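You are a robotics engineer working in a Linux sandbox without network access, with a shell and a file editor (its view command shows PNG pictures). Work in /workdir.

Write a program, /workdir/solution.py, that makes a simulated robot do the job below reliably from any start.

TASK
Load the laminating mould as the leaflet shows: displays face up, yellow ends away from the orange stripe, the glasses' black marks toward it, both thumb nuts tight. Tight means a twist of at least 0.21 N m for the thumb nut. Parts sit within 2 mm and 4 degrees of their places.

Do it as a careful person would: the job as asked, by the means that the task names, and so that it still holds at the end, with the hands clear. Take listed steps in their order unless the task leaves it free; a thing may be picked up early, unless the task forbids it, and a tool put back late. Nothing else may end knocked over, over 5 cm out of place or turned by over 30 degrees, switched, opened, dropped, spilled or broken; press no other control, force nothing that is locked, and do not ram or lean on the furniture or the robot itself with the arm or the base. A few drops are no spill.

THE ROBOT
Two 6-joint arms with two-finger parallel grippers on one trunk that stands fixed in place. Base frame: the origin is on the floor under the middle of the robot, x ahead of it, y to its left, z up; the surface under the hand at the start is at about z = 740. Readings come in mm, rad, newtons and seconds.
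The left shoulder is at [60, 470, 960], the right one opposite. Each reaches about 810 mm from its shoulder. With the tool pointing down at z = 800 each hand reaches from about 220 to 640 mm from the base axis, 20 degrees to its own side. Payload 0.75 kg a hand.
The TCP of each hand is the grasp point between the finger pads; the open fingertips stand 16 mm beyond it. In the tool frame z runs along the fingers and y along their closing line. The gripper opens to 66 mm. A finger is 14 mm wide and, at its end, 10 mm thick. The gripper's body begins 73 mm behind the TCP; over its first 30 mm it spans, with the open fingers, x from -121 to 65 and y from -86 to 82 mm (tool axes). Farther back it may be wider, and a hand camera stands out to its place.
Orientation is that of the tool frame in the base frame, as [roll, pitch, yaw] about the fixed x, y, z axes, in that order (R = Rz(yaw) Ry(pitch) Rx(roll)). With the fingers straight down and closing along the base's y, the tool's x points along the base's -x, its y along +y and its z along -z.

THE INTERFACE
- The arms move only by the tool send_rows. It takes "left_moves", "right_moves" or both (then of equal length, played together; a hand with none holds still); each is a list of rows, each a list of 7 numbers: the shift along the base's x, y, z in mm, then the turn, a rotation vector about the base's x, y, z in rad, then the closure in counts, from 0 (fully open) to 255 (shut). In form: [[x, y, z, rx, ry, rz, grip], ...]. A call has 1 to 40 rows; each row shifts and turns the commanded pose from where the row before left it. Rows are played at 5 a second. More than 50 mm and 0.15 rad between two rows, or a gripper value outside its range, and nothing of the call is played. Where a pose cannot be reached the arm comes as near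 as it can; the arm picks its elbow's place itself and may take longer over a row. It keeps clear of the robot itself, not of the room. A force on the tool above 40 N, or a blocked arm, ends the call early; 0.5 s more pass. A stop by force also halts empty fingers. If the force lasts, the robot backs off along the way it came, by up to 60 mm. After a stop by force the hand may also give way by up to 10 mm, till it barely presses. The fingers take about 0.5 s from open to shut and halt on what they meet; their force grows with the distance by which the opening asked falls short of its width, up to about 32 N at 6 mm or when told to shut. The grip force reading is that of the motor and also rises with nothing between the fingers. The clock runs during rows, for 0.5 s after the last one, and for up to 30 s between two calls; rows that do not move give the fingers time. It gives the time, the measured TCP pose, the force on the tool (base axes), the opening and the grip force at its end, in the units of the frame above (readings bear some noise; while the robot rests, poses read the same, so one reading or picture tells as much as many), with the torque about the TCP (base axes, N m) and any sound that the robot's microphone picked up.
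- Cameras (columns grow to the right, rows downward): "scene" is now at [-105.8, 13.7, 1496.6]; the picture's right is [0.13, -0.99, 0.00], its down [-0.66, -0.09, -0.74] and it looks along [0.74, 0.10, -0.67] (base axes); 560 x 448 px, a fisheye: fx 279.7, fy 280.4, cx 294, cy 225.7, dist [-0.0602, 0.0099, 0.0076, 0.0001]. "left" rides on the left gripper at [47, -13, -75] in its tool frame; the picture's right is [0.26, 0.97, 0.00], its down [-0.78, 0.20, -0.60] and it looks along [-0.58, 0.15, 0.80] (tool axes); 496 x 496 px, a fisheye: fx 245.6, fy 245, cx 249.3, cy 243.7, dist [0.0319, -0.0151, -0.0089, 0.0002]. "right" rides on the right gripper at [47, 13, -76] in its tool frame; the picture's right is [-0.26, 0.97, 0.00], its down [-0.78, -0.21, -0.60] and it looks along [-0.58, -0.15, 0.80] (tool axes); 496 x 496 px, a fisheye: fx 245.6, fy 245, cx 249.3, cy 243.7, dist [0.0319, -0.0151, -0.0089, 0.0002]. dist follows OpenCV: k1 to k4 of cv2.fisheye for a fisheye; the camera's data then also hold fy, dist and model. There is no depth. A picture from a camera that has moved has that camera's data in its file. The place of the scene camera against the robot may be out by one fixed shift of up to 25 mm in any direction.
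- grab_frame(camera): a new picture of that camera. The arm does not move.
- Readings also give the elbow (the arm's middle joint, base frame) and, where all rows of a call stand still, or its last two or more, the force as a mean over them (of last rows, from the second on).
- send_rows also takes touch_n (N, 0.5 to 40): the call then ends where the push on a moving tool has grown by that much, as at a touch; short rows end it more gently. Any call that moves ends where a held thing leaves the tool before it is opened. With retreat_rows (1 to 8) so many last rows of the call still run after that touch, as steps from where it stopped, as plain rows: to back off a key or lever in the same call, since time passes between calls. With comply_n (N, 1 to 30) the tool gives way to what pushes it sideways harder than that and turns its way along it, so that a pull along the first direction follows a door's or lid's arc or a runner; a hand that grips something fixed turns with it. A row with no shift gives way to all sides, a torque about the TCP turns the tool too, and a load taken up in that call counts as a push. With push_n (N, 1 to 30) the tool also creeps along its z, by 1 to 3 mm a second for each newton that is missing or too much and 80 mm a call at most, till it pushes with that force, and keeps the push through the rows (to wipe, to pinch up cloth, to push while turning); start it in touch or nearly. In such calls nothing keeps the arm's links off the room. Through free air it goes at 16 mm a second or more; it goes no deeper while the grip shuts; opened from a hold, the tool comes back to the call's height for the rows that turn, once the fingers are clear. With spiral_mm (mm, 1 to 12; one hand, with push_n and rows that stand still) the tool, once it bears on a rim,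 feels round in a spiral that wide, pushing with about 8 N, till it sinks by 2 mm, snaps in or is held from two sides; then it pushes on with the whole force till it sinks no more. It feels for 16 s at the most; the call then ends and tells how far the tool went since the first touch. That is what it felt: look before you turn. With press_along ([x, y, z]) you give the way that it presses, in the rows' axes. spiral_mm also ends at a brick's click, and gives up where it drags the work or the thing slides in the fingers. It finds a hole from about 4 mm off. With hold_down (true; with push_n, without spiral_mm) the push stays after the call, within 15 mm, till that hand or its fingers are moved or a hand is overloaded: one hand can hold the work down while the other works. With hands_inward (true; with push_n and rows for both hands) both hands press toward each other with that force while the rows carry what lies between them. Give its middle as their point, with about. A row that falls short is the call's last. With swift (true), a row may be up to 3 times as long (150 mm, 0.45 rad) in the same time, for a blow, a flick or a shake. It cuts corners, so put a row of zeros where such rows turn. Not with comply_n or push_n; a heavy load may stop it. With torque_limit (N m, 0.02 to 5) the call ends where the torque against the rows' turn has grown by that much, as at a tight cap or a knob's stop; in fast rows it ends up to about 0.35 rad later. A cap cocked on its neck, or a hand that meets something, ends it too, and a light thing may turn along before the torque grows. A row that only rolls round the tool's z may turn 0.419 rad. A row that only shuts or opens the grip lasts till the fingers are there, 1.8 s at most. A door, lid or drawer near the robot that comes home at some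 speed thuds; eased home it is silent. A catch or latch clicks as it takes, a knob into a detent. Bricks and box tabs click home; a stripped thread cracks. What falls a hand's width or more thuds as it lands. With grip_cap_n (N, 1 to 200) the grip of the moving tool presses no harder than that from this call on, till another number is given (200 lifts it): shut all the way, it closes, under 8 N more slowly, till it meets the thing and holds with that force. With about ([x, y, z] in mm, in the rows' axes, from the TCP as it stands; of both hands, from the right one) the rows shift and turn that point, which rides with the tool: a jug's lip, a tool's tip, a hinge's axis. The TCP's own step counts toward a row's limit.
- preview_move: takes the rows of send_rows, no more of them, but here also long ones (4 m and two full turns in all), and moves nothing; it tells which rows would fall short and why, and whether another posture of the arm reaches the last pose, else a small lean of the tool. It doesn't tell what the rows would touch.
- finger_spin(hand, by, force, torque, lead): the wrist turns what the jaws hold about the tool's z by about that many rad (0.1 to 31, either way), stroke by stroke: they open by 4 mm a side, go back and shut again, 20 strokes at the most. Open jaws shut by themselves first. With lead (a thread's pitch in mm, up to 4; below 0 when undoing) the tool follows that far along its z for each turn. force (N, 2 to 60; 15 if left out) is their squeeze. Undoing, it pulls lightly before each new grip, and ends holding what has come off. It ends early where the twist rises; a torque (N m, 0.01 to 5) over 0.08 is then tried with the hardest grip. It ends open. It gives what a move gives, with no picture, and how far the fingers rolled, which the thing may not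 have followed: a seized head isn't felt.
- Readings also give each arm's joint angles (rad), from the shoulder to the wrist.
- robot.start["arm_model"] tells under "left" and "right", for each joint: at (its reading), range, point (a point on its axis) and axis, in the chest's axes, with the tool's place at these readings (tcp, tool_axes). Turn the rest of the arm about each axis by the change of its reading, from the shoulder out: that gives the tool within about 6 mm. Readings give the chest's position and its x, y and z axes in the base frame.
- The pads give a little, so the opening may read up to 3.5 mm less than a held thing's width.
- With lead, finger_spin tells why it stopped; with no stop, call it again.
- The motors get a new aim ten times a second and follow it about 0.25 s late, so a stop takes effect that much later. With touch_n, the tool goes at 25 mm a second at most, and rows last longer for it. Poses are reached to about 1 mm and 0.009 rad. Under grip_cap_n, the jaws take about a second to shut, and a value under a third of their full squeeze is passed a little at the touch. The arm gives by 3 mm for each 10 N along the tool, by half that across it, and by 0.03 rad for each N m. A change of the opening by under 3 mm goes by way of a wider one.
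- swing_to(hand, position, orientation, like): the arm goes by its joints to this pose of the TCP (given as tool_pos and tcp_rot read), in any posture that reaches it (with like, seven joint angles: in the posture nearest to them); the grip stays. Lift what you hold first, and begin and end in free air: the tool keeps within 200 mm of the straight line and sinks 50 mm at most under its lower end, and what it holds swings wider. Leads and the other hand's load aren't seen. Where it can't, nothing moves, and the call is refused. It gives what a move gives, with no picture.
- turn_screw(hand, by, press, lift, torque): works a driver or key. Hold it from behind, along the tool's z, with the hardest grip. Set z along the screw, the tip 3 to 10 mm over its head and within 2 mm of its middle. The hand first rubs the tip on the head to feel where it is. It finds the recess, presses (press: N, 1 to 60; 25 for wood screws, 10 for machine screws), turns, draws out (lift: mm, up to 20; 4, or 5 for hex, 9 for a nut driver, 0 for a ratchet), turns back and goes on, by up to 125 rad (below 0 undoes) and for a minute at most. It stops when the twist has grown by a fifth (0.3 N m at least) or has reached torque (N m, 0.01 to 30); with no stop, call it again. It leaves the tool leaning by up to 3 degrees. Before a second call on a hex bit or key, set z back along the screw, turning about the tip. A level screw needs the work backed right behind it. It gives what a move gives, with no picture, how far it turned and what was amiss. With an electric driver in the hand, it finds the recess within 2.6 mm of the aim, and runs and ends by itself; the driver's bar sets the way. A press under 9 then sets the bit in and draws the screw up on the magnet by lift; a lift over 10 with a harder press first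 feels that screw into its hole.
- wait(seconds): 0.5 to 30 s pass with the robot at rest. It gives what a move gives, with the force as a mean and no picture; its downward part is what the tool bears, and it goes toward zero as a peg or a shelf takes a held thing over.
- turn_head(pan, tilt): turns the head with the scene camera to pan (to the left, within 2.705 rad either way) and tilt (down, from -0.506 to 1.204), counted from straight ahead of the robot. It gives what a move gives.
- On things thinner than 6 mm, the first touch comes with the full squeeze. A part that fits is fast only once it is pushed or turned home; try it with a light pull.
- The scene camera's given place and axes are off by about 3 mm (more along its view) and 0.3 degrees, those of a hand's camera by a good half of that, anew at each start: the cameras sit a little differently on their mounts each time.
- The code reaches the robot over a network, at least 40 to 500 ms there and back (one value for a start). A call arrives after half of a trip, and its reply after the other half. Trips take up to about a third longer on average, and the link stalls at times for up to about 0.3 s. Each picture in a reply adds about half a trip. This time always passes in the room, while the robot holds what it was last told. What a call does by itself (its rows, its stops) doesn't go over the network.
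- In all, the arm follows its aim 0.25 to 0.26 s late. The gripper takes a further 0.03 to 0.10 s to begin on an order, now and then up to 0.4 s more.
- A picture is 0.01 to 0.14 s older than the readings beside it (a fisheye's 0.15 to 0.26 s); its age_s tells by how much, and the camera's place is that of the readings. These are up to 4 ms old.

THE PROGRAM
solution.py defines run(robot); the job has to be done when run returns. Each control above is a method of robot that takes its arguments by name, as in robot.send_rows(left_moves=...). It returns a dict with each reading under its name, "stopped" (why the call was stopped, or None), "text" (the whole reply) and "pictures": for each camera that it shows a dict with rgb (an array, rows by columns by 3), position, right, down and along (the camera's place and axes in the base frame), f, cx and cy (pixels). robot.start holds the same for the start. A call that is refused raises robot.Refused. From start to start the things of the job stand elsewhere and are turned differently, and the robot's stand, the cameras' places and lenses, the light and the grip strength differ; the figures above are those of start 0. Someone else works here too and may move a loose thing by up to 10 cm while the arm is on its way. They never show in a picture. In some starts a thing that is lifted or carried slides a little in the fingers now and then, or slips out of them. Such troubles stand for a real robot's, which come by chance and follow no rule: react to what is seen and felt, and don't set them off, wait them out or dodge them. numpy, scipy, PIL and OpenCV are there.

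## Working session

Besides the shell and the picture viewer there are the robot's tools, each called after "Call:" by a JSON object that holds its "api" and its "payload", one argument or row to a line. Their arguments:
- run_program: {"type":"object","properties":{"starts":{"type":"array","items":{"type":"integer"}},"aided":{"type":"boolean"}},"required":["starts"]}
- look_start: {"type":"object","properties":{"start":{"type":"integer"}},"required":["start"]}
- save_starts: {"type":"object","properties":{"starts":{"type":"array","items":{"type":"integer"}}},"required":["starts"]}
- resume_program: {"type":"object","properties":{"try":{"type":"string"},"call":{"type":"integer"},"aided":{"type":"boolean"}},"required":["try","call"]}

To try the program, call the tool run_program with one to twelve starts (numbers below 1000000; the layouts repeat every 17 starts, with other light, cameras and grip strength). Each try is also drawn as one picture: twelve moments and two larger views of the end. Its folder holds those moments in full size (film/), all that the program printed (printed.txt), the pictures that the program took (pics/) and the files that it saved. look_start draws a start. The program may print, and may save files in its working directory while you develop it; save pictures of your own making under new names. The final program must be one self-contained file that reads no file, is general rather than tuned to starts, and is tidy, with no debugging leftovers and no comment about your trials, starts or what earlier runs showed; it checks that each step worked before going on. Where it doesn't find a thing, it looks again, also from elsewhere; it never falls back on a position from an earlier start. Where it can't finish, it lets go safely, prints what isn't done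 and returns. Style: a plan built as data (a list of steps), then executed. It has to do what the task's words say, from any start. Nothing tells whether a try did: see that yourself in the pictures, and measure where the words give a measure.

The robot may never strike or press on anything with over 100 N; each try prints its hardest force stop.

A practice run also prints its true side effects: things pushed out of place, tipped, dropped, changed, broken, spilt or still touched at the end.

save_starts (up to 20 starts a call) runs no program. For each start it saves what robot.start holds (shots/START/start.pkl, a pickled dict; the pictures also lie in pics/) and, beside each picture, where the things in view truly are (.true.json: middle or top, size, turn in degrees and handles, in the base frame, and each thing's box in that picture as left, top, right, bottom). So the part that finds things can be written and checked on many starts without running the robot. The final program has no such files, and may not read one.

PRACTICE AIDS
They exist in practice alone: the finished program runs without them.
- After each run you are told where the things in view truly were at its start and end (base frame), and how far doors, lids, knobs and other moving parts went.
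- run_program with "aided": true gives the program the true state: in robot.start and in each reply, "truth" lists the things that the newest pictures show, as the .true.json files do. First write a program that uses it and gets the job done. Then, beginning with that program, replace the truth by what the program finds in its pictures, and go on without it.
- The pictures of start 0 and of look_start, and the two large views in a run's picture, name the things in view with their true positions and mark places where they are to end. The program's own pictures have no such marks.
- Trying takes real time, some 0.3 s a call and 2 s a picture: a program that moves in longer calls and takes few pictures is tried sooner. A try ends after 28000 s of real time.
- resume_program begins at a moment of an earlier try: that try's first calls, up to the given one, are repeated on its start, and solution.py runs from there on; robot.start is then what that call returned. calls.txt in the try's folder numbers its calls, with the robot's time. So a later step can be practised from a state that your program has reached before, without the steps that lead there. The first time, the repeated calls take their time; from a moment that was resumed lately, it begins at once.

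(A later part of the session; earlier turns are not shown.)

```bash
cd /workdir && wc -l src/* && ls dev | tr '\n' ' '
```

```text
   110 src/10_math.py
   126 src/20_solids.py
   144 src/25_parts.py
   104 src/30_view.py
    43 src/32_fingers.py
   150 src/35_fit.py
    58 src/37_find.py
    71 src/40_linkage.py
   121 src/45_belief.py
   225 src/50_arm.py
   109 src/55_ground.py
   178 src/60_bench.py
   180 src/62_guess.py
    74 src/65_stock.py
   135 src/70_holds.py
   132 src/72_routes.py
   111 src/74_shoves.py
   331 src/80_handling.py
   179 src/85_job.py
  2581 total
aid.py ba.py build.py cache.py carry.py cmp.py crop.py e1.py e2.py e3.py e4.py e5.py e6.py e7.py e8.py e9.py ed.py head.py kin.py layouts.py lib.py n.sh nutz.py o o2 pack.py prof reach.py rec.py replay.py seat.py shv.py shv2.py slips.py snap.py sol_016.py sv.py t1.pkl t1.py t10.pkl t10.py t11.py t12.py t13.py t14.py t15.py t16.py t17.py t18.py t19.py t2.py t20.py t21.py t22.py t23.py t24.py t25.py t26.py t27.py t28.py t29.py t3.py t30.py t31.py t32.py t33.py t34.py t35.py t36.py t37.py t4.pkl t4.py t40.py t41.py t42.py t43.py t44.py t45.py t5.py t50.py t51.py t52.py t53.py t54.py t6.py t60.py t61.py t62.py t63.py t64.py t7.py t8.py t9.py takes.py top.py tr.py tro.sh u.py v.py v2.py 
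```

```bash
cd /workdir && cat src/80_handling.py
```

```text
# ---------------------------------------------------------------- taking, drawing along and putting down

def recognise(bench, view, thing, least=0.5):
    """Tells whether a picture shows the thing at its place or close by."""
    if bench.sight(view, thing, least)[1]:
        return True
    if thing.carrier in bench.arms:
        thing.loosen([8, 1, 8], [3, 12, 3])
    else:
        thing.loosen(*(([5, 5, 0.1], [0.03, 0.03, 2]) if thing.kind.big and thing.carrier is None else ([5, 5, 3], [5, 5, 6])))
    return bench.sight(view, thing, least + 0.08)[1]


def look_at(bench, arm, thing):
    """Sees a thing from where the hand is or else from a better place, and gives that picture."""
    view, earlier = arm.picture(), [arm.q]
    while not recognise(bench, view, thing):
        if len(earlier) == 3:
            raise Lost(thing)
        view = bench.view_of(arm, apply(thing.T, thing.shape.corners), 150 + thing.shape.radius / 2, 240 + thing.shape.radius / 2, earlier)
        earlier.append(arm.q)
    return view


def inspect(bench, arm, thing, tool):
    """Looks at a thing and what lies about it, from above the pose in which the hand is to work on it."""
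    bench.travel(arm, arm.solve(shift(z=60) @ tool))
    view = look_at(bench, arm, thing)
    for other in bench.neighbours(thing) + bench.all(REST) * (thing.kind in SHEETS):
        bench.sight(view, other)
    if thing.kind in SHEETS:
        stack(bench, [view], thing)
        bench.lay(thing)
    thing.fresh = True


def hover(bench, arm, thing, tool, gap):
    """Brings the fingertips just over a pose that is given in a thing's frame. Gives their height, or None if the thing lies otherwise than planned."""
    planned = thing.T
    height = 7 - bench.ground().over(planned @ tool, fingertips(gap, 0), 6)
    bench.travel(arm, arm.solve(shift(z=height) @ planned @ tool))
    arm.settle(shift(z=height) @ thing.T @ tool, 2.0, 1)
    seen = recognise(bench, arm.picture(), thing)
    if not seen or norm(between(planned, thing.T) * [1, 1, 1, 60, 60, 60]) > 5:
        thing.fresh, thing.misses = False, thing.misses + (not seen)
        return None
    if gap < OPEN:
        arm.jaws(gap, 3)
    off = arm.settle(shift(z=height) @ thing.T @ tool, 1.3)
    note('settled', off)
    if off > 4:
        thing.misses += 1
        arm.jaws(OPEN, 3)
        raise Trouble(f"the hand does not get to the {thing.kind.name}")
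    return height


def stir(bench, thing):
    """Takes note that a thing is being moved, and that those it touches may move too."""
    for other in bench.neighbours(thing):
        other.fresh = False
        other.loosen(*(([3, 3, 1.5], [2, 2, 3]) if thing in other.under else ([0.7, 0.7, 0], [0, 0, 0.7])))
    bench.uncover(thing)
    thing.fresh = thing.seat_failed = False


def let_go(bench, arm, gap, height):
    """Opens the jaws and lifts the hand clear."""
    arm.jaws(gap, 4)
    if arm.load:
        arm.load.hand_to(None)
    arm.load = None
    arm.follow(arm.line(shift(z=height) @ arm.T), 10)
    if gap < OPEN:
        arm.jaws(OPEN, 3)


def watch_load(bench, arm):
    """Makes sure that the hand still holds its load, and sees how that sits in the fingers. Gives the picture."""
    thing = arm.load
    if arm.gap < arm.hold.width / 2:
        raise Lost(thing)
    view = arm.picture()
    thing.loosen([0.7, 0.1, 0.7], [0.4 if thing.kind in SHEETS else 0.1, 1.2, 0.1])
    if not recognise(bench, view, thing, 0.38):
        thing.misses += 1
        raise Trouble(f"the {thing.kind.name} is not seen in the hand") if thing.misses < 4 else Lost(thing)
    return view


def see_mould(bench, view):
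    """Tells whether a picture shows the mould, or the plate on it, where it should be."""
    marks = [thing for thing in bench.all(PLATE) if thing.carrier is bench.mould] + [bench.mould]
    for loose in (False, True):
        if loose:
            bench.mould.loosen([5, 5, 0.05], [0.02, 0.02, 2])
        if any([bench.sight(view, mark, 0.4 + 0.08 * loose)[1] for mark in marks]):
            return True
    return False


def take(bench, leg):
    arm, thing, hold, grip = leg.arm, leg.thing, leg.hold, GRIPS[leg.thing.kind]
    height = hover(bench, arm, thing, hold.before, hold.gap)
    if height is None:
        return
    tool, depth = thing.T @ hold.before, grip.press
    if thing.kind in SHEETS:
        depth += np.clip(bench.ground(thing).over(tool, fingertips(hold.gap, hold.width), 1), 0, 2.5) + min(thing.misses, 1)
    arm.follow(arm.line(shift(z=-depth) @ tool), 6, free=not grip.press)
    note('down', depth, between(tool, arm.T) * D6, arm.reply[arm.hand + '_ft_force'])
    down = arm.T[2, 3] - tool[2, 3] < 6
    if down:
        arm.jaws(0, 6, grip_cap_n=grip.force)
    note('closed', arm.gap, arm.reply[arm.hand + '_grip_force'], between(tool, arm.T) * D6)
    arm.hold = hold
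    if not (down and -4.5 < arm.gap - hold.width < 3.5):
        thing.loosen([4, 4, 1], [1, 1, 5])
        thing.fresh, thing.misses = False, thing.misses + 1
        let_go(bench, arm, hold.gap, height + 10)
        raise Trouble(f"the fingers missed the {thing.kind.name}")
    stir(bench, thing)
    height = max(height, 4 - bench.ground(thing).over(thing.T, skin(thing.shape), 4))
    thing.hand_to(arm)
    thing.become(leg.kind)
    thing.put(inv(hold.after), 0.1, 0.1)
    thing.loosen([2 + 10 * min(norm(between(hold.before, hold.after)[3:]), 0.4), 0.5, 2], [2.5, 3, 1.5] if thing.kind in SHEETS else [0.5, 3, 0.5])
    arm.load = thing
    arm.follow(arm.line(shift(z=height + 8) @ arm.T), 6)
    watch_load(bench, arm)
    note('in hand', arm.gap, between(inv(hold.after), thing.local) * D6, thing.ends)


def shove(bench, move):
    arm, thing = move.arm, move.thing
    height = hover(bench, arm, thing, move.tools[0], SHOVE_GAP)
    if height is None:
        return
    tools = shift(z=-5) @ thing.T @ move.tools
    arm.follow(arm.line(tools[0]), 4, free=False)
    note('pressed', between(tools[0], arm.T) * D6, arm.reply[arm.hand + '_ft_force'])
    arm.follow(arm.solve(tools), 6, free=False)
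    note('drawn', between(tools[-1], arm.T) * D6, arm.reply[arm.hand + '_ft_force'])
    stir(bench, thing)
    doubt = 3 + 0.1 * norm(move.to[:2, 3])
    thing.put(thing.T @ move.to @ shift(*-0.15 * move.to[:2, 3]), [doubt, doubt, 3], [4, 4, 5])
    thing.shoves += 1
    for rest in bench.all(REST):
        rest.loosen([2, 2, 0], [0, 0, 0.5])
    let_go(bench, arm, SHOVE_GAP, 50)
    planned = thing.T
    view = look_at(bench, arm, thing)
    note('shoved', between(planned, thing.T) * D6)
    for other in overlapping(bench, thing):
        other.under.append(thing)


def misplaced(thing, T):
    """How far the underside of a thing is from the pose T, at the worst: to the side, and above it."""
    under, D = skin(thing.shape), inv(T) @ thing.T
    off = apply(D @ flat(0, 0, 0, -yaw_of(D) * (thing.kind is NUT)), under) - under
    return norm(off[:, :2]).max(), off[:, 2].max()


def feel_for_stud(arm):
    """Presses a nut lightly on the end of its stud, feels round till it sinks, and takes the strain off the arm."""
    arm.stay(3, push_n=5, spiral_mm=2.5)
    note('spiral', arm.reply['text'].split('\n')[-1], arm.reply[arm.hand + '_ft_force'])
    arm.stay(8, comply_n=1)
    note('complied', arm.reply[arm.hand + '_ft_force'])


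def lower(bench, leg):
    """Brings the load down to where it can be let go. Gives its place, in the mould's frame,
    or None if the load has slid in the fingers and the carry has to be planned anew."""
    arm, thing, mould, grip = leg.arm, leg.thing, bench.mould, GRIPS[leg.thing.kind]
    on_mould = norm(leg.to[:2, 3] - mould.T[:2, 3]) < 140
    place, held, ground = inv(mould.T) @ leg.to, thing.local, bench.ground()

    def aim(height):
        return shift(z=height) @ (mould.T @ place if on_mould else leg.to) @ inv(thing.local if leg.final else held)

    def slid():
        return norm(between(held, thing.local) * [1, 1, 1, 60, 60, 60]) > (7 if leg.final else 20)

    def seen_off():
        view = watch_load(bench, arm)
        if on_mould:
            see_mould(bench, view)
        note('lowered', drop, between(aim(drop) @ thing.local, thing.T) * D6, *misplaced(thing, aim(drop) @ thing.local), arm.reply[arm.hand + '_ft_force'])
        return misplaced(thing, aim(drop) @ thing.local)

    height = max(4 - ground.over(leg.to, skin(thing.shape), 4), 8)
    drop = max(grip.drop if leg.final else 1.5, 0.5 - ground.over(aim(0), fingertips(arm.gap - 3), 0))
    for back in (0, 50):
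        bench.travel(arm, arm.solve(shift(*back * unit(aim(0)[:3, 0] * [-1, -1, 0])) @ aim(height + 4 + back / 2)))
        view = watch_load(bench, arm)
        for rest in bench.all(REST) * (not on_mould):
            bench.sight(view, rest)
        if not on_mould or see_mould(bench, view):
            break
    else:
        raise Lost(mould)
    lead = np.array([0, 0, -1.5 * (thing.kind is NUT and leg.final)])
    for attempt in range(6):
        if slid():
            return None
        off = arm.settle(aim(height), 1.0 if leg.final else 2.5)
        note('settled', off)
        if off > 4:
            continue
        arm.follow(arm.line(shift(*lead) @ aim(drop)), 4, free=False)
        aside, above = seen_off()
        lead += 0.6 * np.clip((aim(drop) - arm.T)[:3, 3], -3, 3) * [1, 1, 0.5]
        if leg.final and thing.kind is NUT and aside < 2.5 and above > grip.above:
            feel_for_stud(arm)
            aside, above = seen_off()
        if not leg.final or aside < grip.aside and above < grip.above:
            return place
        arm.follow(arm.line(aim(height + 2)), 4)
    raise Trouble(f"the {thing.kind.name} did not go in")


def put(bench, leg):
    arm, thing, grip = leg.arm, leg.thing, GRIPS[leg.thing.kind]
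    place = lower(bench, leg)
    if place is None:
        return
    let_go(bench, arm, min(grip.release - grip.width + arm.hold.width, OPEN), 50)
    thing.misses = thing.shoves = 0
    if leg.final:
        thing.hand_to(bench.mould)
        thing.put(place, [1.5, 1.5, 2], [1.5, 1.5, 2 + 10 * (thing.kind is NUT)])
        thing.hand_to(None)
    else:
        thing.put(leg.to, *(([2, 2, 1], [1.5, 1.5, 3]) if thing.kind in SHEETS else ([2, 2, 0.3], [0.3, 0.3, 3])))
        look_at(bench, arm, thing)


def check_seat(bench, thing, place):
    """Makes sure that a thing sits in its place, from up to three sides; from then on it counts as a part of the mould."""
    arm, mould, limits = bench.arm_for(thing), bench.mould, np.array(GRIPS[thing.kind].seat)
    view, earlier = look_at(bench, arm, thing), [arm.q]
    while True:
        see_mould(bench, view)
        T = min(place, key=lambda T: norm(between(mould.T @ T, thing.T)[3:]))
        off = np.array(misplaced(thing, mould.T @ T))
        note('seat', thing.kind.name, between(mould.T @ T, thing.T) * D6, off)
        if (off < limits - 0.7).all() or len(earlier) == 3:
            break
        view = bench.view_of(arm, apply(thing.T, thing.shape.corners), 110 + thing.shape.radius / 2, 170 + thing.shape.radius / 2, earlier)
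        earlier.append(arm.q)
        recognise(bench, view, thing)
    if (off > limits).any():
        thing.seat_failed = True
        raise Trouble(f"the {thing.kind.name} is not seated")
    thing.hand_to(mould)
    bench.belief.measure(mould.frame, thing.frame, T, spread(*(([0.5, 0.5, 1], [0.2, 0.2, 30]) if thing.kind is NUT else ([0.5, 0.5, 0.3], [0.2, 0.2, 0.4]))))


# ---------------------------------------------------------------- tightening a nut

TIGHT, WRIST_FRICTION = 0.21, 0.16      # N m; the wrist's friction shows in the twist that is read
RUN_DOWN = 2 * np.pi * (THREAD - HOME - 0.35) / PITCH       # the turn that brings a nut close to the plate


def grasp_nut(bench, nut):
    """Closes an upright hand on a nut that sits on its stud, with the wrist wound back. Gives that arm."""
    def tool(height):
        return tool_at(nut.T[:3, 3] + [0, 0, 6 + height], 0, 0)

    def posture(height):
        return np.r_[arm.solve(tool(height))[:5], arm.linkage.high[5] - 0.07]

    arm = min(bench.arms, key=lambda arm: norm(arm.linkage.shoulder - nut.T[:3, 3]))
    if norm((arm.T - tool(0))[:3, 3]) > 25:
        bench.travel(arm, posture(16))
    else:
        arm.follow([np.r_[posture(16)[:5], arm.q[5]], posture(16)], 49)
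    bench.mould.loosen([1, 1, 0], [0, 0, 0.5])
    view = arm.picture()
    if not see_mould(bench, view):
        raise Lost(bench.mould)
    nut.loosen([0.3, 0.3, 0.7], [0.3, 0.3, 15])
    if not recognise(bench, view, nut, 0.4):
        raise Lost(nut)
    arm.follow(posture(0), 6)
    off = arm.settle(arm.pose_at(posture(0)), 1.5)
    note('nut', nut.local[:3, 3], bench.mould.T[:2, 3], np.degrees(yaw_of(bench.mould.T)), 'settled', off)
    if off > 4:
        raise Trouble("the hand does not get to the thumb nut")
    arm.jaws(0, 6, grip_cap_n=40)
    note('closed', arm.gap, (inv(nut.T) @ arm.T)[:3, 3], arm.reply[arm.hand + '_ft_force'], arm.twist)
    if abs(arm.gap - 28) > 4:
        arm.jaws(OPEN, 4)
        raise Trouble("the fingers missed the thumb nut")
    return arm


def drive_home(arm):
    """Turns on in small steps, as far as the wrist goes. Tells whether the nut resists with more than the twist that is asked."""
    twists = [0.0]
    while len(twists) < 25 and arm.q[5] > arm.linkage.low[5] + 0.1:
        arm.send([arm.servo.aim @ flat(0, 0, 0, 0.04)] * 3, [arm.grip] * 3)
        twists.append(-arm.twist)
        note('tq', arm.twist, arm.gap)
        if np.mean(twists[-2:]) > TIGHT + WRIST_FRICTION:
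            return True
    return False


def stroke(bench, nut, most=np.inf):
    """Turns a nut by one sweep of the wrist, or by most; slowly once it is nearly home."""
    arm = grasp_nut(bench, nut)
    before = arm.q[5]
    step, limit = (0.145, 0.25) if nut.screwed < 30 else (0.07, 0.18)
    free = arm.roll(min(before - arm.linkage.low[5] - 0.07, most), step, PITCH, torque_limit=limit)
    note('rolled', before - arm.q[5], nut.screwed, (inv(nut.T) @ arm.T)[:3, 3], arm.gap, arm.reply[arm.hand + '_ft_force'], arm.twist, arm.reply['stopped'])
    resists = not free and drive_home(arm)
    nut.screwed += before - arm.q[5]
    nut.local[2, 3] = max(nut.local[2, 3] - PITCH * (before - arm.q[5]) / (2 * np.pi), HOME)
    arm.jaws(OPEN, 4)
    if resists:
        arm.follow(arm.line(shift(z=25) @ arm.T), 8)
        nut.loosen([0.3, 0.3, 3], [0.3, 0.3, 15])
        see_mould(bench, look_at(bench, arm, nut))
        note('home?', nut.local[:3, 3])
        if nut.local[2, 3] > HOME + 3:
            raise Trouble("the thumb nut jams before it is home")
        nut.tight = True
```

```bash
cd /workdir && cat src/85_job.py src/60_bench.py
```

```text
# ---------------------------------------------------------------- the job

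@dataclass
class Step:
    """What is to be done to all things of one kind. A place lists, in the mould's frame, the poses that are right for it."""
    text: str
    work: callable          # makes one move toward it, and tells whether it is all done
    kind: Kind
    places: list


def open_places(bench, step):
    done = [thing.local[:2, 3] for thing in bench.all(step.kind) if thing.carrier is bench.mould]
    return [place for place in step.places if all(norm(place[0, :2, 3] - at) > 10 for at in done)]


def choose(bench, step):
    """The thing to load next and its place: the easiest pair of the best sharing out."""
    things, places = [thing for thing in bench.all(step.kind) if thing.carrier is not bench.mould], open_places(bench, step)
    risks = np.zeros((len(things), len(places)))
    for row, thing in zip(risks, things):
        routes = Routes(bench, thing, *bench.covers(thing))
        legs = [routes.best(bench.mould.T @ place) for place in places]
        row[:] = [leg.risk if leg else 12 for leg in legs]

    def order(pair):
        thing = things[pair[0]]
        on_mould = thing.carrier is not None or norm(thing.T[:2, 3] - bench.mould.T[:2, 3]) < 130
        return risks[pair] + 20 * len(bench.covers(thing)) - 100 * on_mould

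    i, j = min(zip(*linear_sum_assignment(risks)), key=order)
    return things[i], places[j]


def advance(bench, thing, place):
    """Makes one move toward getting a thing to its place."""
    def goals(other):
        places = [place] if other is thing else next(step.places for step in PLAN if step.kind is other.kind.upright)
        return bench.mould.T @ np.concatenate(places)

    held = [arm.load for arm in bench.arms if arm.load]
    first = (held + [other for other in [thing] + bench.covers(thing) if not other.under] + [thing])[0]
    move = next_move(bench, first, goals, first is not thing)
    note('MOVE', describe(move) if move else None)
    if move is None:
        arm = bench.arm_for(first)
        if not held:
            bench.view_of(arm, apply(first.T, first.shape.corners), 150, 240)
            look_at(bench, arm, first)
        raise Trouble(f"no hand gets at the {first.kind.name}")
    if held:
        put(bench, move)
    elif not move.thing.fresh:
        inspect(bench, move.arm, move.thing, move.thing.T @ (move.tools[0] if isinstance(move, Shove) else move.hold.before))
    else:
        (shove if isinstance(move, Shove) else take)(bench, move)


def load(bench, step):
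    """Puts the things in their places."""
    if not open_places(bench, step):
        return True
    for thing, place in itertools.product(bench.all(step.kind), open_places(bench, step)):
        if thing.kind is step.kind and not (thing.carrier or thing.seat_failed) and min(max(misplaced(thing, bench.mould.T @ T)) for T in place) < 6:
            check_seat(bench, thing, place)
            return False
    if all(thing.carrier is bench.mould for thing in bench.all(step.kind)):
        seek(bench, step.kind, bench.mould.T)
    if bench.task is None or bench.task[0] not in bench.things or bench.task[0].carrier is bench.mould:
        bench.task = choose(bench, step)
    advance(bench, *bench.task)
    return False


def tighten(bench, step):
    """Runs both nuts down to the plate before it tightens either, the higher one first, so that the plate stays level."""
    if not load(bench, step):
        return False
    loose = [nut for nut in bench.all(step.kind) if not nut.tight]
    high = [nut for nut in loose if nut.screwed < RUN_DOWN - 0.7]
    if high:
        nut = min(high, key=lambda nut: min(norm((arm.T - nut.T)[:3, 3]) for arm in bench.arms))
        stroke(bench, nut, RUN_DOWN - nut.screwed)
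    elif loose:
        stroke(bench, max(loose, key=lambda nut: nut.local[2, 3]))
    return not loose


def in_bays(z, *turns):
    return [np.array([flat(x, 0, z, turn) for turn in turns]) for x in (-BAY, BAY)]


ON_STUDS = [np.array([flat(x, 0, THREAD, turn) for turn in np.arange(12) * np.pi / 6]) for x in (-STUD_X, STUD_X)]
PLAN = [
    Step("set the end guides on their pins, arms inward", load, GUIDE,
         [np.array([flat(x, y, DECK, np.pi * (y > 0))]) for x in (-BAY, BAY) for y in (PIN_Y, -PIN_Y)]),
    Step("lay a pad in each bay", load, PAD, in_bays(BED, 0, np.pi)),
    Step("lay the displays on the pads, yellow ends away from the stripe", load, DISPLAY, in_bays(BED + 4, 0)),
    Step("lay the glasses on the displays, black marks toward the stripe", load, GLASS, in_bays(BED + 6, 0)),
    Step("set the press plate over the studs", load, PLATE, [np.array([flat(0, 0, BED + 7, turn) for turn in (0, np.pi)])]),
    Step("set a thumb nut on each stud", load, NUT, ON_STUDS),
    Step("tighten both thumb nuts", tighten, NUT, ON_STUDS),
]


def seek(bench, kind, last):
    """Looks for the missing things of a kind: first about the pose where one last was, then all over the table."""
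    for far in (50, 150, 1200):
        low, high = np.maximum(last[:2, 3] - far, LOW), np.minimum(last[:2, 3] + far, HIGH)
        views = bench.survey(low, high) + ([bench.overview(0, 0.8)] if kind.big else [])
        if discover_on_top(bench, views, kind, low, high) or far > 50 and discover(bench, views, kind.stances, low, high):
            bench.lenience = 0.0
            return
    bench.lenience = min(bench.lenience + 0.03, 0.09)
    raise Trouble(f"one {kind.name} is not to be found")


def recover(bench, thing):
    """Finds a thing again that was moved or has slipped out of the fingers."""
    if thing is bench.mould:
        find_mould(bench)
        return
    last, arm = thing.T, thing.carrier
    bench.forget(thing)
    if arm in bench.arms:
        arm.load = None
        let_go(bench, arm, OPEN, 30)
    seek(bench, thing.kind.upright, last)


def carry_out(bench, step):
    """Does one step of the plan; a trouble leads to a new look and a new try."""
    troubles, lost = 0, None
    for _ in range(40 * step.kind.count):
        try:
            if lost:
                thing, lost = lost, None
                recover(bench, thing)
            if step.work(bench, step):
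                return
        except Trouble as trouble:
            note('TROUBLE', trouble)
            troubles, lost = troubles + 1, trouble.thing if isinstance(trouble, Lost) else None
            if troubles > 10:
                raise
    raise Trouble("it took too many moves")


def set_down(bench, arm):
    """Lets go of what the hand still holds, just over a free spot or else over what lies below it."""
    thing = arm.load
    leg = Routes(bench, thing).best(thing.T[None], aside=True)
    if leg:
        bench.travel(arm, arm.solve(shift(z=30) @ leg.to @ inv(thing.local)))
    arm.follow(arm.line(shift(z=2 - bench.ground().over_all(arm.T, arm.gap, arm.load_points(), 2)) @ arm.T), 6)
    let_go(bench, arm, OPEN, 50)


def withdraw(bench, arm):
    """Takes a hand away from the work, empty."""
    with contextlib.suppress(Trouble):
        if arm.load:
            set_down(bench, arm)
    with contextlib.suppress(Trouble):
        bench.travel(arm, arm.parked)


def run(robot):
    bench, left = Bench(robot), list(PLAN)
    try:
        take_stock(bench)
        while left:
            carry_out(bench, left[0])
            left.pop(0)
    except (Trouble, robot.Refused) as trouble:
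        print(f"Stopped: {trouble}. Not done:", "; ".join(step.text for step in left))
    for arm in sorted(bench.arms, key=lambda arm: arm.load is None):
        withdraw(bench, arm)

# ---------------------------------------------------------------- the bench: arms, things, looking and travelling

def sight_noise(T, shape):
    """What a picture cannot be trusted with, for a shape at T in the camera's frame."""
    way, far = unit(inv(T)[:3, 3]), norm(T[:3, 3])
    noise = spread(0.05 + 0.0012 * far, 0.15)
    noise[:3, :3] += np.outer(way, way) * far ** 2 * (0.004 ** 2 + (0.0012 * far / shape.radius) ** 2)
    return noise


class Bench:
    """What the robot knows of its table, and its ways of looking and of getting about."""

    def __init__(self, robot):
        self.robot, self.belief = robot, Belief()
        self.arms = [Arm(robot, hand, self.belief) for hand in HANDS]
        self.head = Head(robot, self.belief)
        self.things, self.mould, self.top = [], None, None
        self.lenience = 0.0     # by how much less than usual a missing thing has to show
        self.task = None        # the thing that is being loaded, and its place
        self.random = np.random.default_rng(0)

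    def add(self, kind, T, cov):
        self.things.append(Thing(self.belief, kind, T, cov))
        return self.things[-1]

    def forget(self, thing):
        self.things.remove(thing)
        self.uncover(thing)

    def neighbours(self, thing, within=150):
        return [t for t in self.all(GUIDE, NUT, *SHEETS) if t is not thing and t.carrier is None and norm(t.T[:2, 3] - thing.T[:2, 3]) < within]

    def uncover(self, sheet):
        """Takes note that a sheet no longer lies on others."""
        for thing in self.things:
            thing.under = [other for other in thing.under if other is not sheet]

    def all(self, *kinds):
        return [thing for thing in self.things if thing.kind.upright in kinds]

    def arm_for(self, thing):
        """The arm that is at a thing, or else the one that is nearer to it."""
        return min(self.arms, key=lambda arm: (norm((arm.T - thing.T)[:3, 3]) > 150, norm(arm.linkage.shoulder - thing.T[:3, 3])))

    def ground(self, *without, floor=TABLE):
        return Ground([t for t in self.things if t not in without and t.carrier not in self.arms], floor)

    def covers(self, sheet):
        """The sheets that lie on one, and those on them."""
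        found = list(sheet.under)
        for cover in found:
            found += [other for other in cover.under if other not in found and other is not sheet]
        return found

    def lay(self, sheet):
        """Takes in that a loose sheet rests on what is under it, if that agrees with what was seen."""
        above = [other for other in self.all(*SHEETS) if other.carrier is None and sheet not in other.under and other is not sheet]
        T = self.ground(sheet, *above).resting(sheet.T, 400)
        noise = spread([30, 30, 0.7], [1.0, 0.6, 30])
        d, cov = between(sheet.T, T), self.belief.relative(self.belief.base, sheet.frame)[2]
        note('  lay', sheet.kind.name, d[2:5] * [1, 57, 57], d @ np.linalg.solve(cov + noise, d))
        if d @ np.linalg.solve(cov + noise, d) < 25:
            self.belief.measure(self.belief.base, sheet.frame, T, noise)

    def blockers(self, view, T, shape, but=None, through=()):
        """What may hide a shape at T in the camera's frame. Things in through do so even from just behind it."""
        camera, centre = inv(view.camera()[0]), apply(T, shape.centre)
        found = []
        for thing in self.things:
            place = camera @ thing.T
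            other = apply(place, thing.shape.centre)
            apart = np.arccos(np.clip(unit(centre) @ unit(other), -1, 1))
            if thing is not but and apart < 1.2 * (shape.radius / norm(centre) + thing.shape.radius / norm(other)):
                found.append((thing.shape, place, *((2.0, 0.2) if thing in through else (-0.2, 0))))
        return found

    def sight(self, view, thing, least=0.5):
        """Fits a thing to a picture and, if the fit is good, learns from it. Gives the fit and whether it was good."""
        T, _, cov = self.belief.relative(view.camera, thing.frame)
        noise = sight_noise(T, thing.shape) + spread(3, 1) * (thing.kind is BOARD)
        blockers = self.blockers(view, T, thing.shape, thing, thing.under)
        found = fit(view, thing.shape, T, cov + noise, blockers)
        good = bool(found) and found.share > least and found.support > 60 and found.cost < 45
        if found:
            note('  fit', thing.kind.name, 'share', found.share, 'sup', int(found.support), 'cost', found.cost, between(T, found.T) * [1, 1, 1, 57, 57, 57], '' if good else 'BAD')
        if good:
            self.belief.learn(view.camera, thing.frame, found.T, found.info, noise)
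        if good and thing.kind.mark:
            thing.ends = 0.7 * thing.ends + marks(view, thing.kind, found.T, blockers) @ [1, -1]
            if thing.ends < -0.5 and thing.kind in SHEETS:
                thing.turn(HALF_TURN)
                thing.ends *= -1
        return found, good

    def way(self, arm, goal, margin):
        """Postures that lead to a goal, no higher than it takes to pass over everything by the margin."""
        path = arm.q + (goal - arm.q) * np.linspace(0, 1, 60)[:, None]
        tools = arm.pose_at(path)
        room = self.ground(floor=TABLE + 20 * (np.ptp(tools[:, :2, 3], axis=0).max() > 60)).over_all(tools, arm.gap, arm.load_points())
        run = np.r_[0, np.cumsum(norm(np.diff(tools[:, :3, 3], axis=0)) + 100 * norm(np.diff(tools[:, :3, :3], axis=0)).max(1))]
        wanted = np.minimum(margin, np.maximum(np.minimum(room[0] + 0.7 * run, room[-1] + 0.7 * (run[-1] - run)), 8))
        lift = np.maximum(np.maximum(wanted - room, 0) - 0.5 * np.abs(run[:, None] - run), 0).max(1)
        tools = np.concatenate([shift(z=h) @ T[None] for T, h in [(tools[0], lift[0] / 2), *zip(tools, lift), (tools[-1], lift[-1] / 2)]])
        return np.vstack([arm.solve(tools), goal])

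    def travel(self, arm, goal):
        """Moves to a posture, by a higher way if it is stopped. The other arm makes way first."""
        for other in self.arms:
            if other is not arm and goal is not arm.parked and np.abs(other.q - other.parked).max() > 0.1:
                self.travel(other, other.parked)
        for margin in (30, 90):
            if arm.follow(self.way(arm, goal, margin), 45 if not arm.load else 18 if arm.load.kind is PLATE else 30) or norm((arm.T - arm.pose_at(goal))[:3, 3]) < 15:
                return
        raise Trouble(f"the {arm.hand} arm does not get through")

    def overview(self, pan, tilt):
        """A picture of the head's camera, with the arms out of its way."""
        for arm in self.arms:
            if np.abs(arm.q - arm.parked).max() > 0.1:
                self.travel(arm, arm.parked)
        return self.head.picture(pan, tilt)

    def outlooks(self, arm, centres, near, far, count=3000):
        """Random postures from which the hand's camera has one of the points in the free part of its picture."""
        draw, centres = self.random.uniform, self.random.choice(centres, count)
        heading = np.arctan2(*(centres - arm.linkage.shoulder).T[1::-1]) + draw(-1.2, 1.2, count)
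        R = turns(2, heading) @ turns(1, draw(-0.9, 0.3, count)) @ DOWN @ turns(2, draw(-np.pi, np.pi, count))
        ways = unit(np.c_[draw(-0.5, 0.35, count), draw(-0.4, 0.4, count), np.ones(count)])
        offsets = arm.eye[:3, 3] + ways * draw(near, far, count)[:, None]
        q = arm.solve(poses(R, centres - np.einsum("nij,nj->ni", R, offsets)))
        q = q[(arm.linkage.room(q) > 0.02) & ~near_trunk(arm.linkage.tool(q))]
        return q[self.ground().over_all(arm.pose_at(q), arm.gap, arm.load_points()) > 25]

    def prospects(self, arm, q, points):
        """For each posture and point: whether the picture would show it, how steeply and from how far."""
        cameras = arm.pose_at(q) @ arm.eye
        sights = points - cameras[:, None, :3, 3]
        return arm.lens.shows(arm.lens.project(sights @ cameras[:, :3, :3])), -unit(sights)[..., 2], norm(sights)

    def view_of(self, arm, points, near, far, earlier=()):
        """Takes a picture of the points from a posture that is not far away and differs from the earlier ones."""
        q = self.outlooks(arm, points.mean(0)[None], near, far)
        if not len(q):
            raise Trouble("no place to look from")
        shown, steep, distance = self.prospects(arm, q, points)
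        score = (shown * steep * np.sqrt(near / distance)).mean(1) - 0.03 * norm((q - arm.q) * [2, 2, 2, 1, 1, 0.6])
        for other in earlier:
            score -= 0.4 * np.exp(-norm((q - other) * [2, 2, 2, 1.5, 1.5, 0.7]) ** 2)
        self.travel(arm, q[score.argmax()])
        return arm.picture()

    def survey(self, low, high):
        """Takes pictures with the hands' cameras, till they show each place between two corners twice."""
        cells = lattice(np.arange(low[0], high[0], 25), np.arange(low[1], high[1], 25), (TABLE + 10,))
        cells = cells[Ground(self.all(BOARD)).height(cells, 12) <= TABLE]
        wanting, views = np.full(len(cells), 2.0), []
        for arm in sorted(self.arms, key=lambda a: -norm(a.q - a.parked)):
            side = cells[:, 1] * np.sign(arm.linkage.shoulder[1]) > -30
            if not side.any():
                continue
            q = self.outlooks(arm, cells[side], 220, 330)
            shown, steep, distance = self.prospects(arm, q, cells)
            worth = shown * np.clip((steep - 0.6) / 0.2, 0, 1) * np.clip((420 - distance) / 120, 0, 1)
            chosen = []
            while len(chosen) < 9:
                gain = np.minimum(worth, wanting)[:, side].sum(1)
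                if gain.max() < 6:
                    break
                chosen.append(q[gain.argmax()])
                wanting = np.maximum(wanting - worth[gain.argmax()], 0)
                worth[norm(q - chosen[-1]) < 0.4] = 0
            while chosen:
                self.travel(arm, chosen.pop(np.argmin([norm(goal - arm.q) for goal in chosen])))
                views.append(arm.picture())
                self.sight(views[-1], self.mould)
        return views
```

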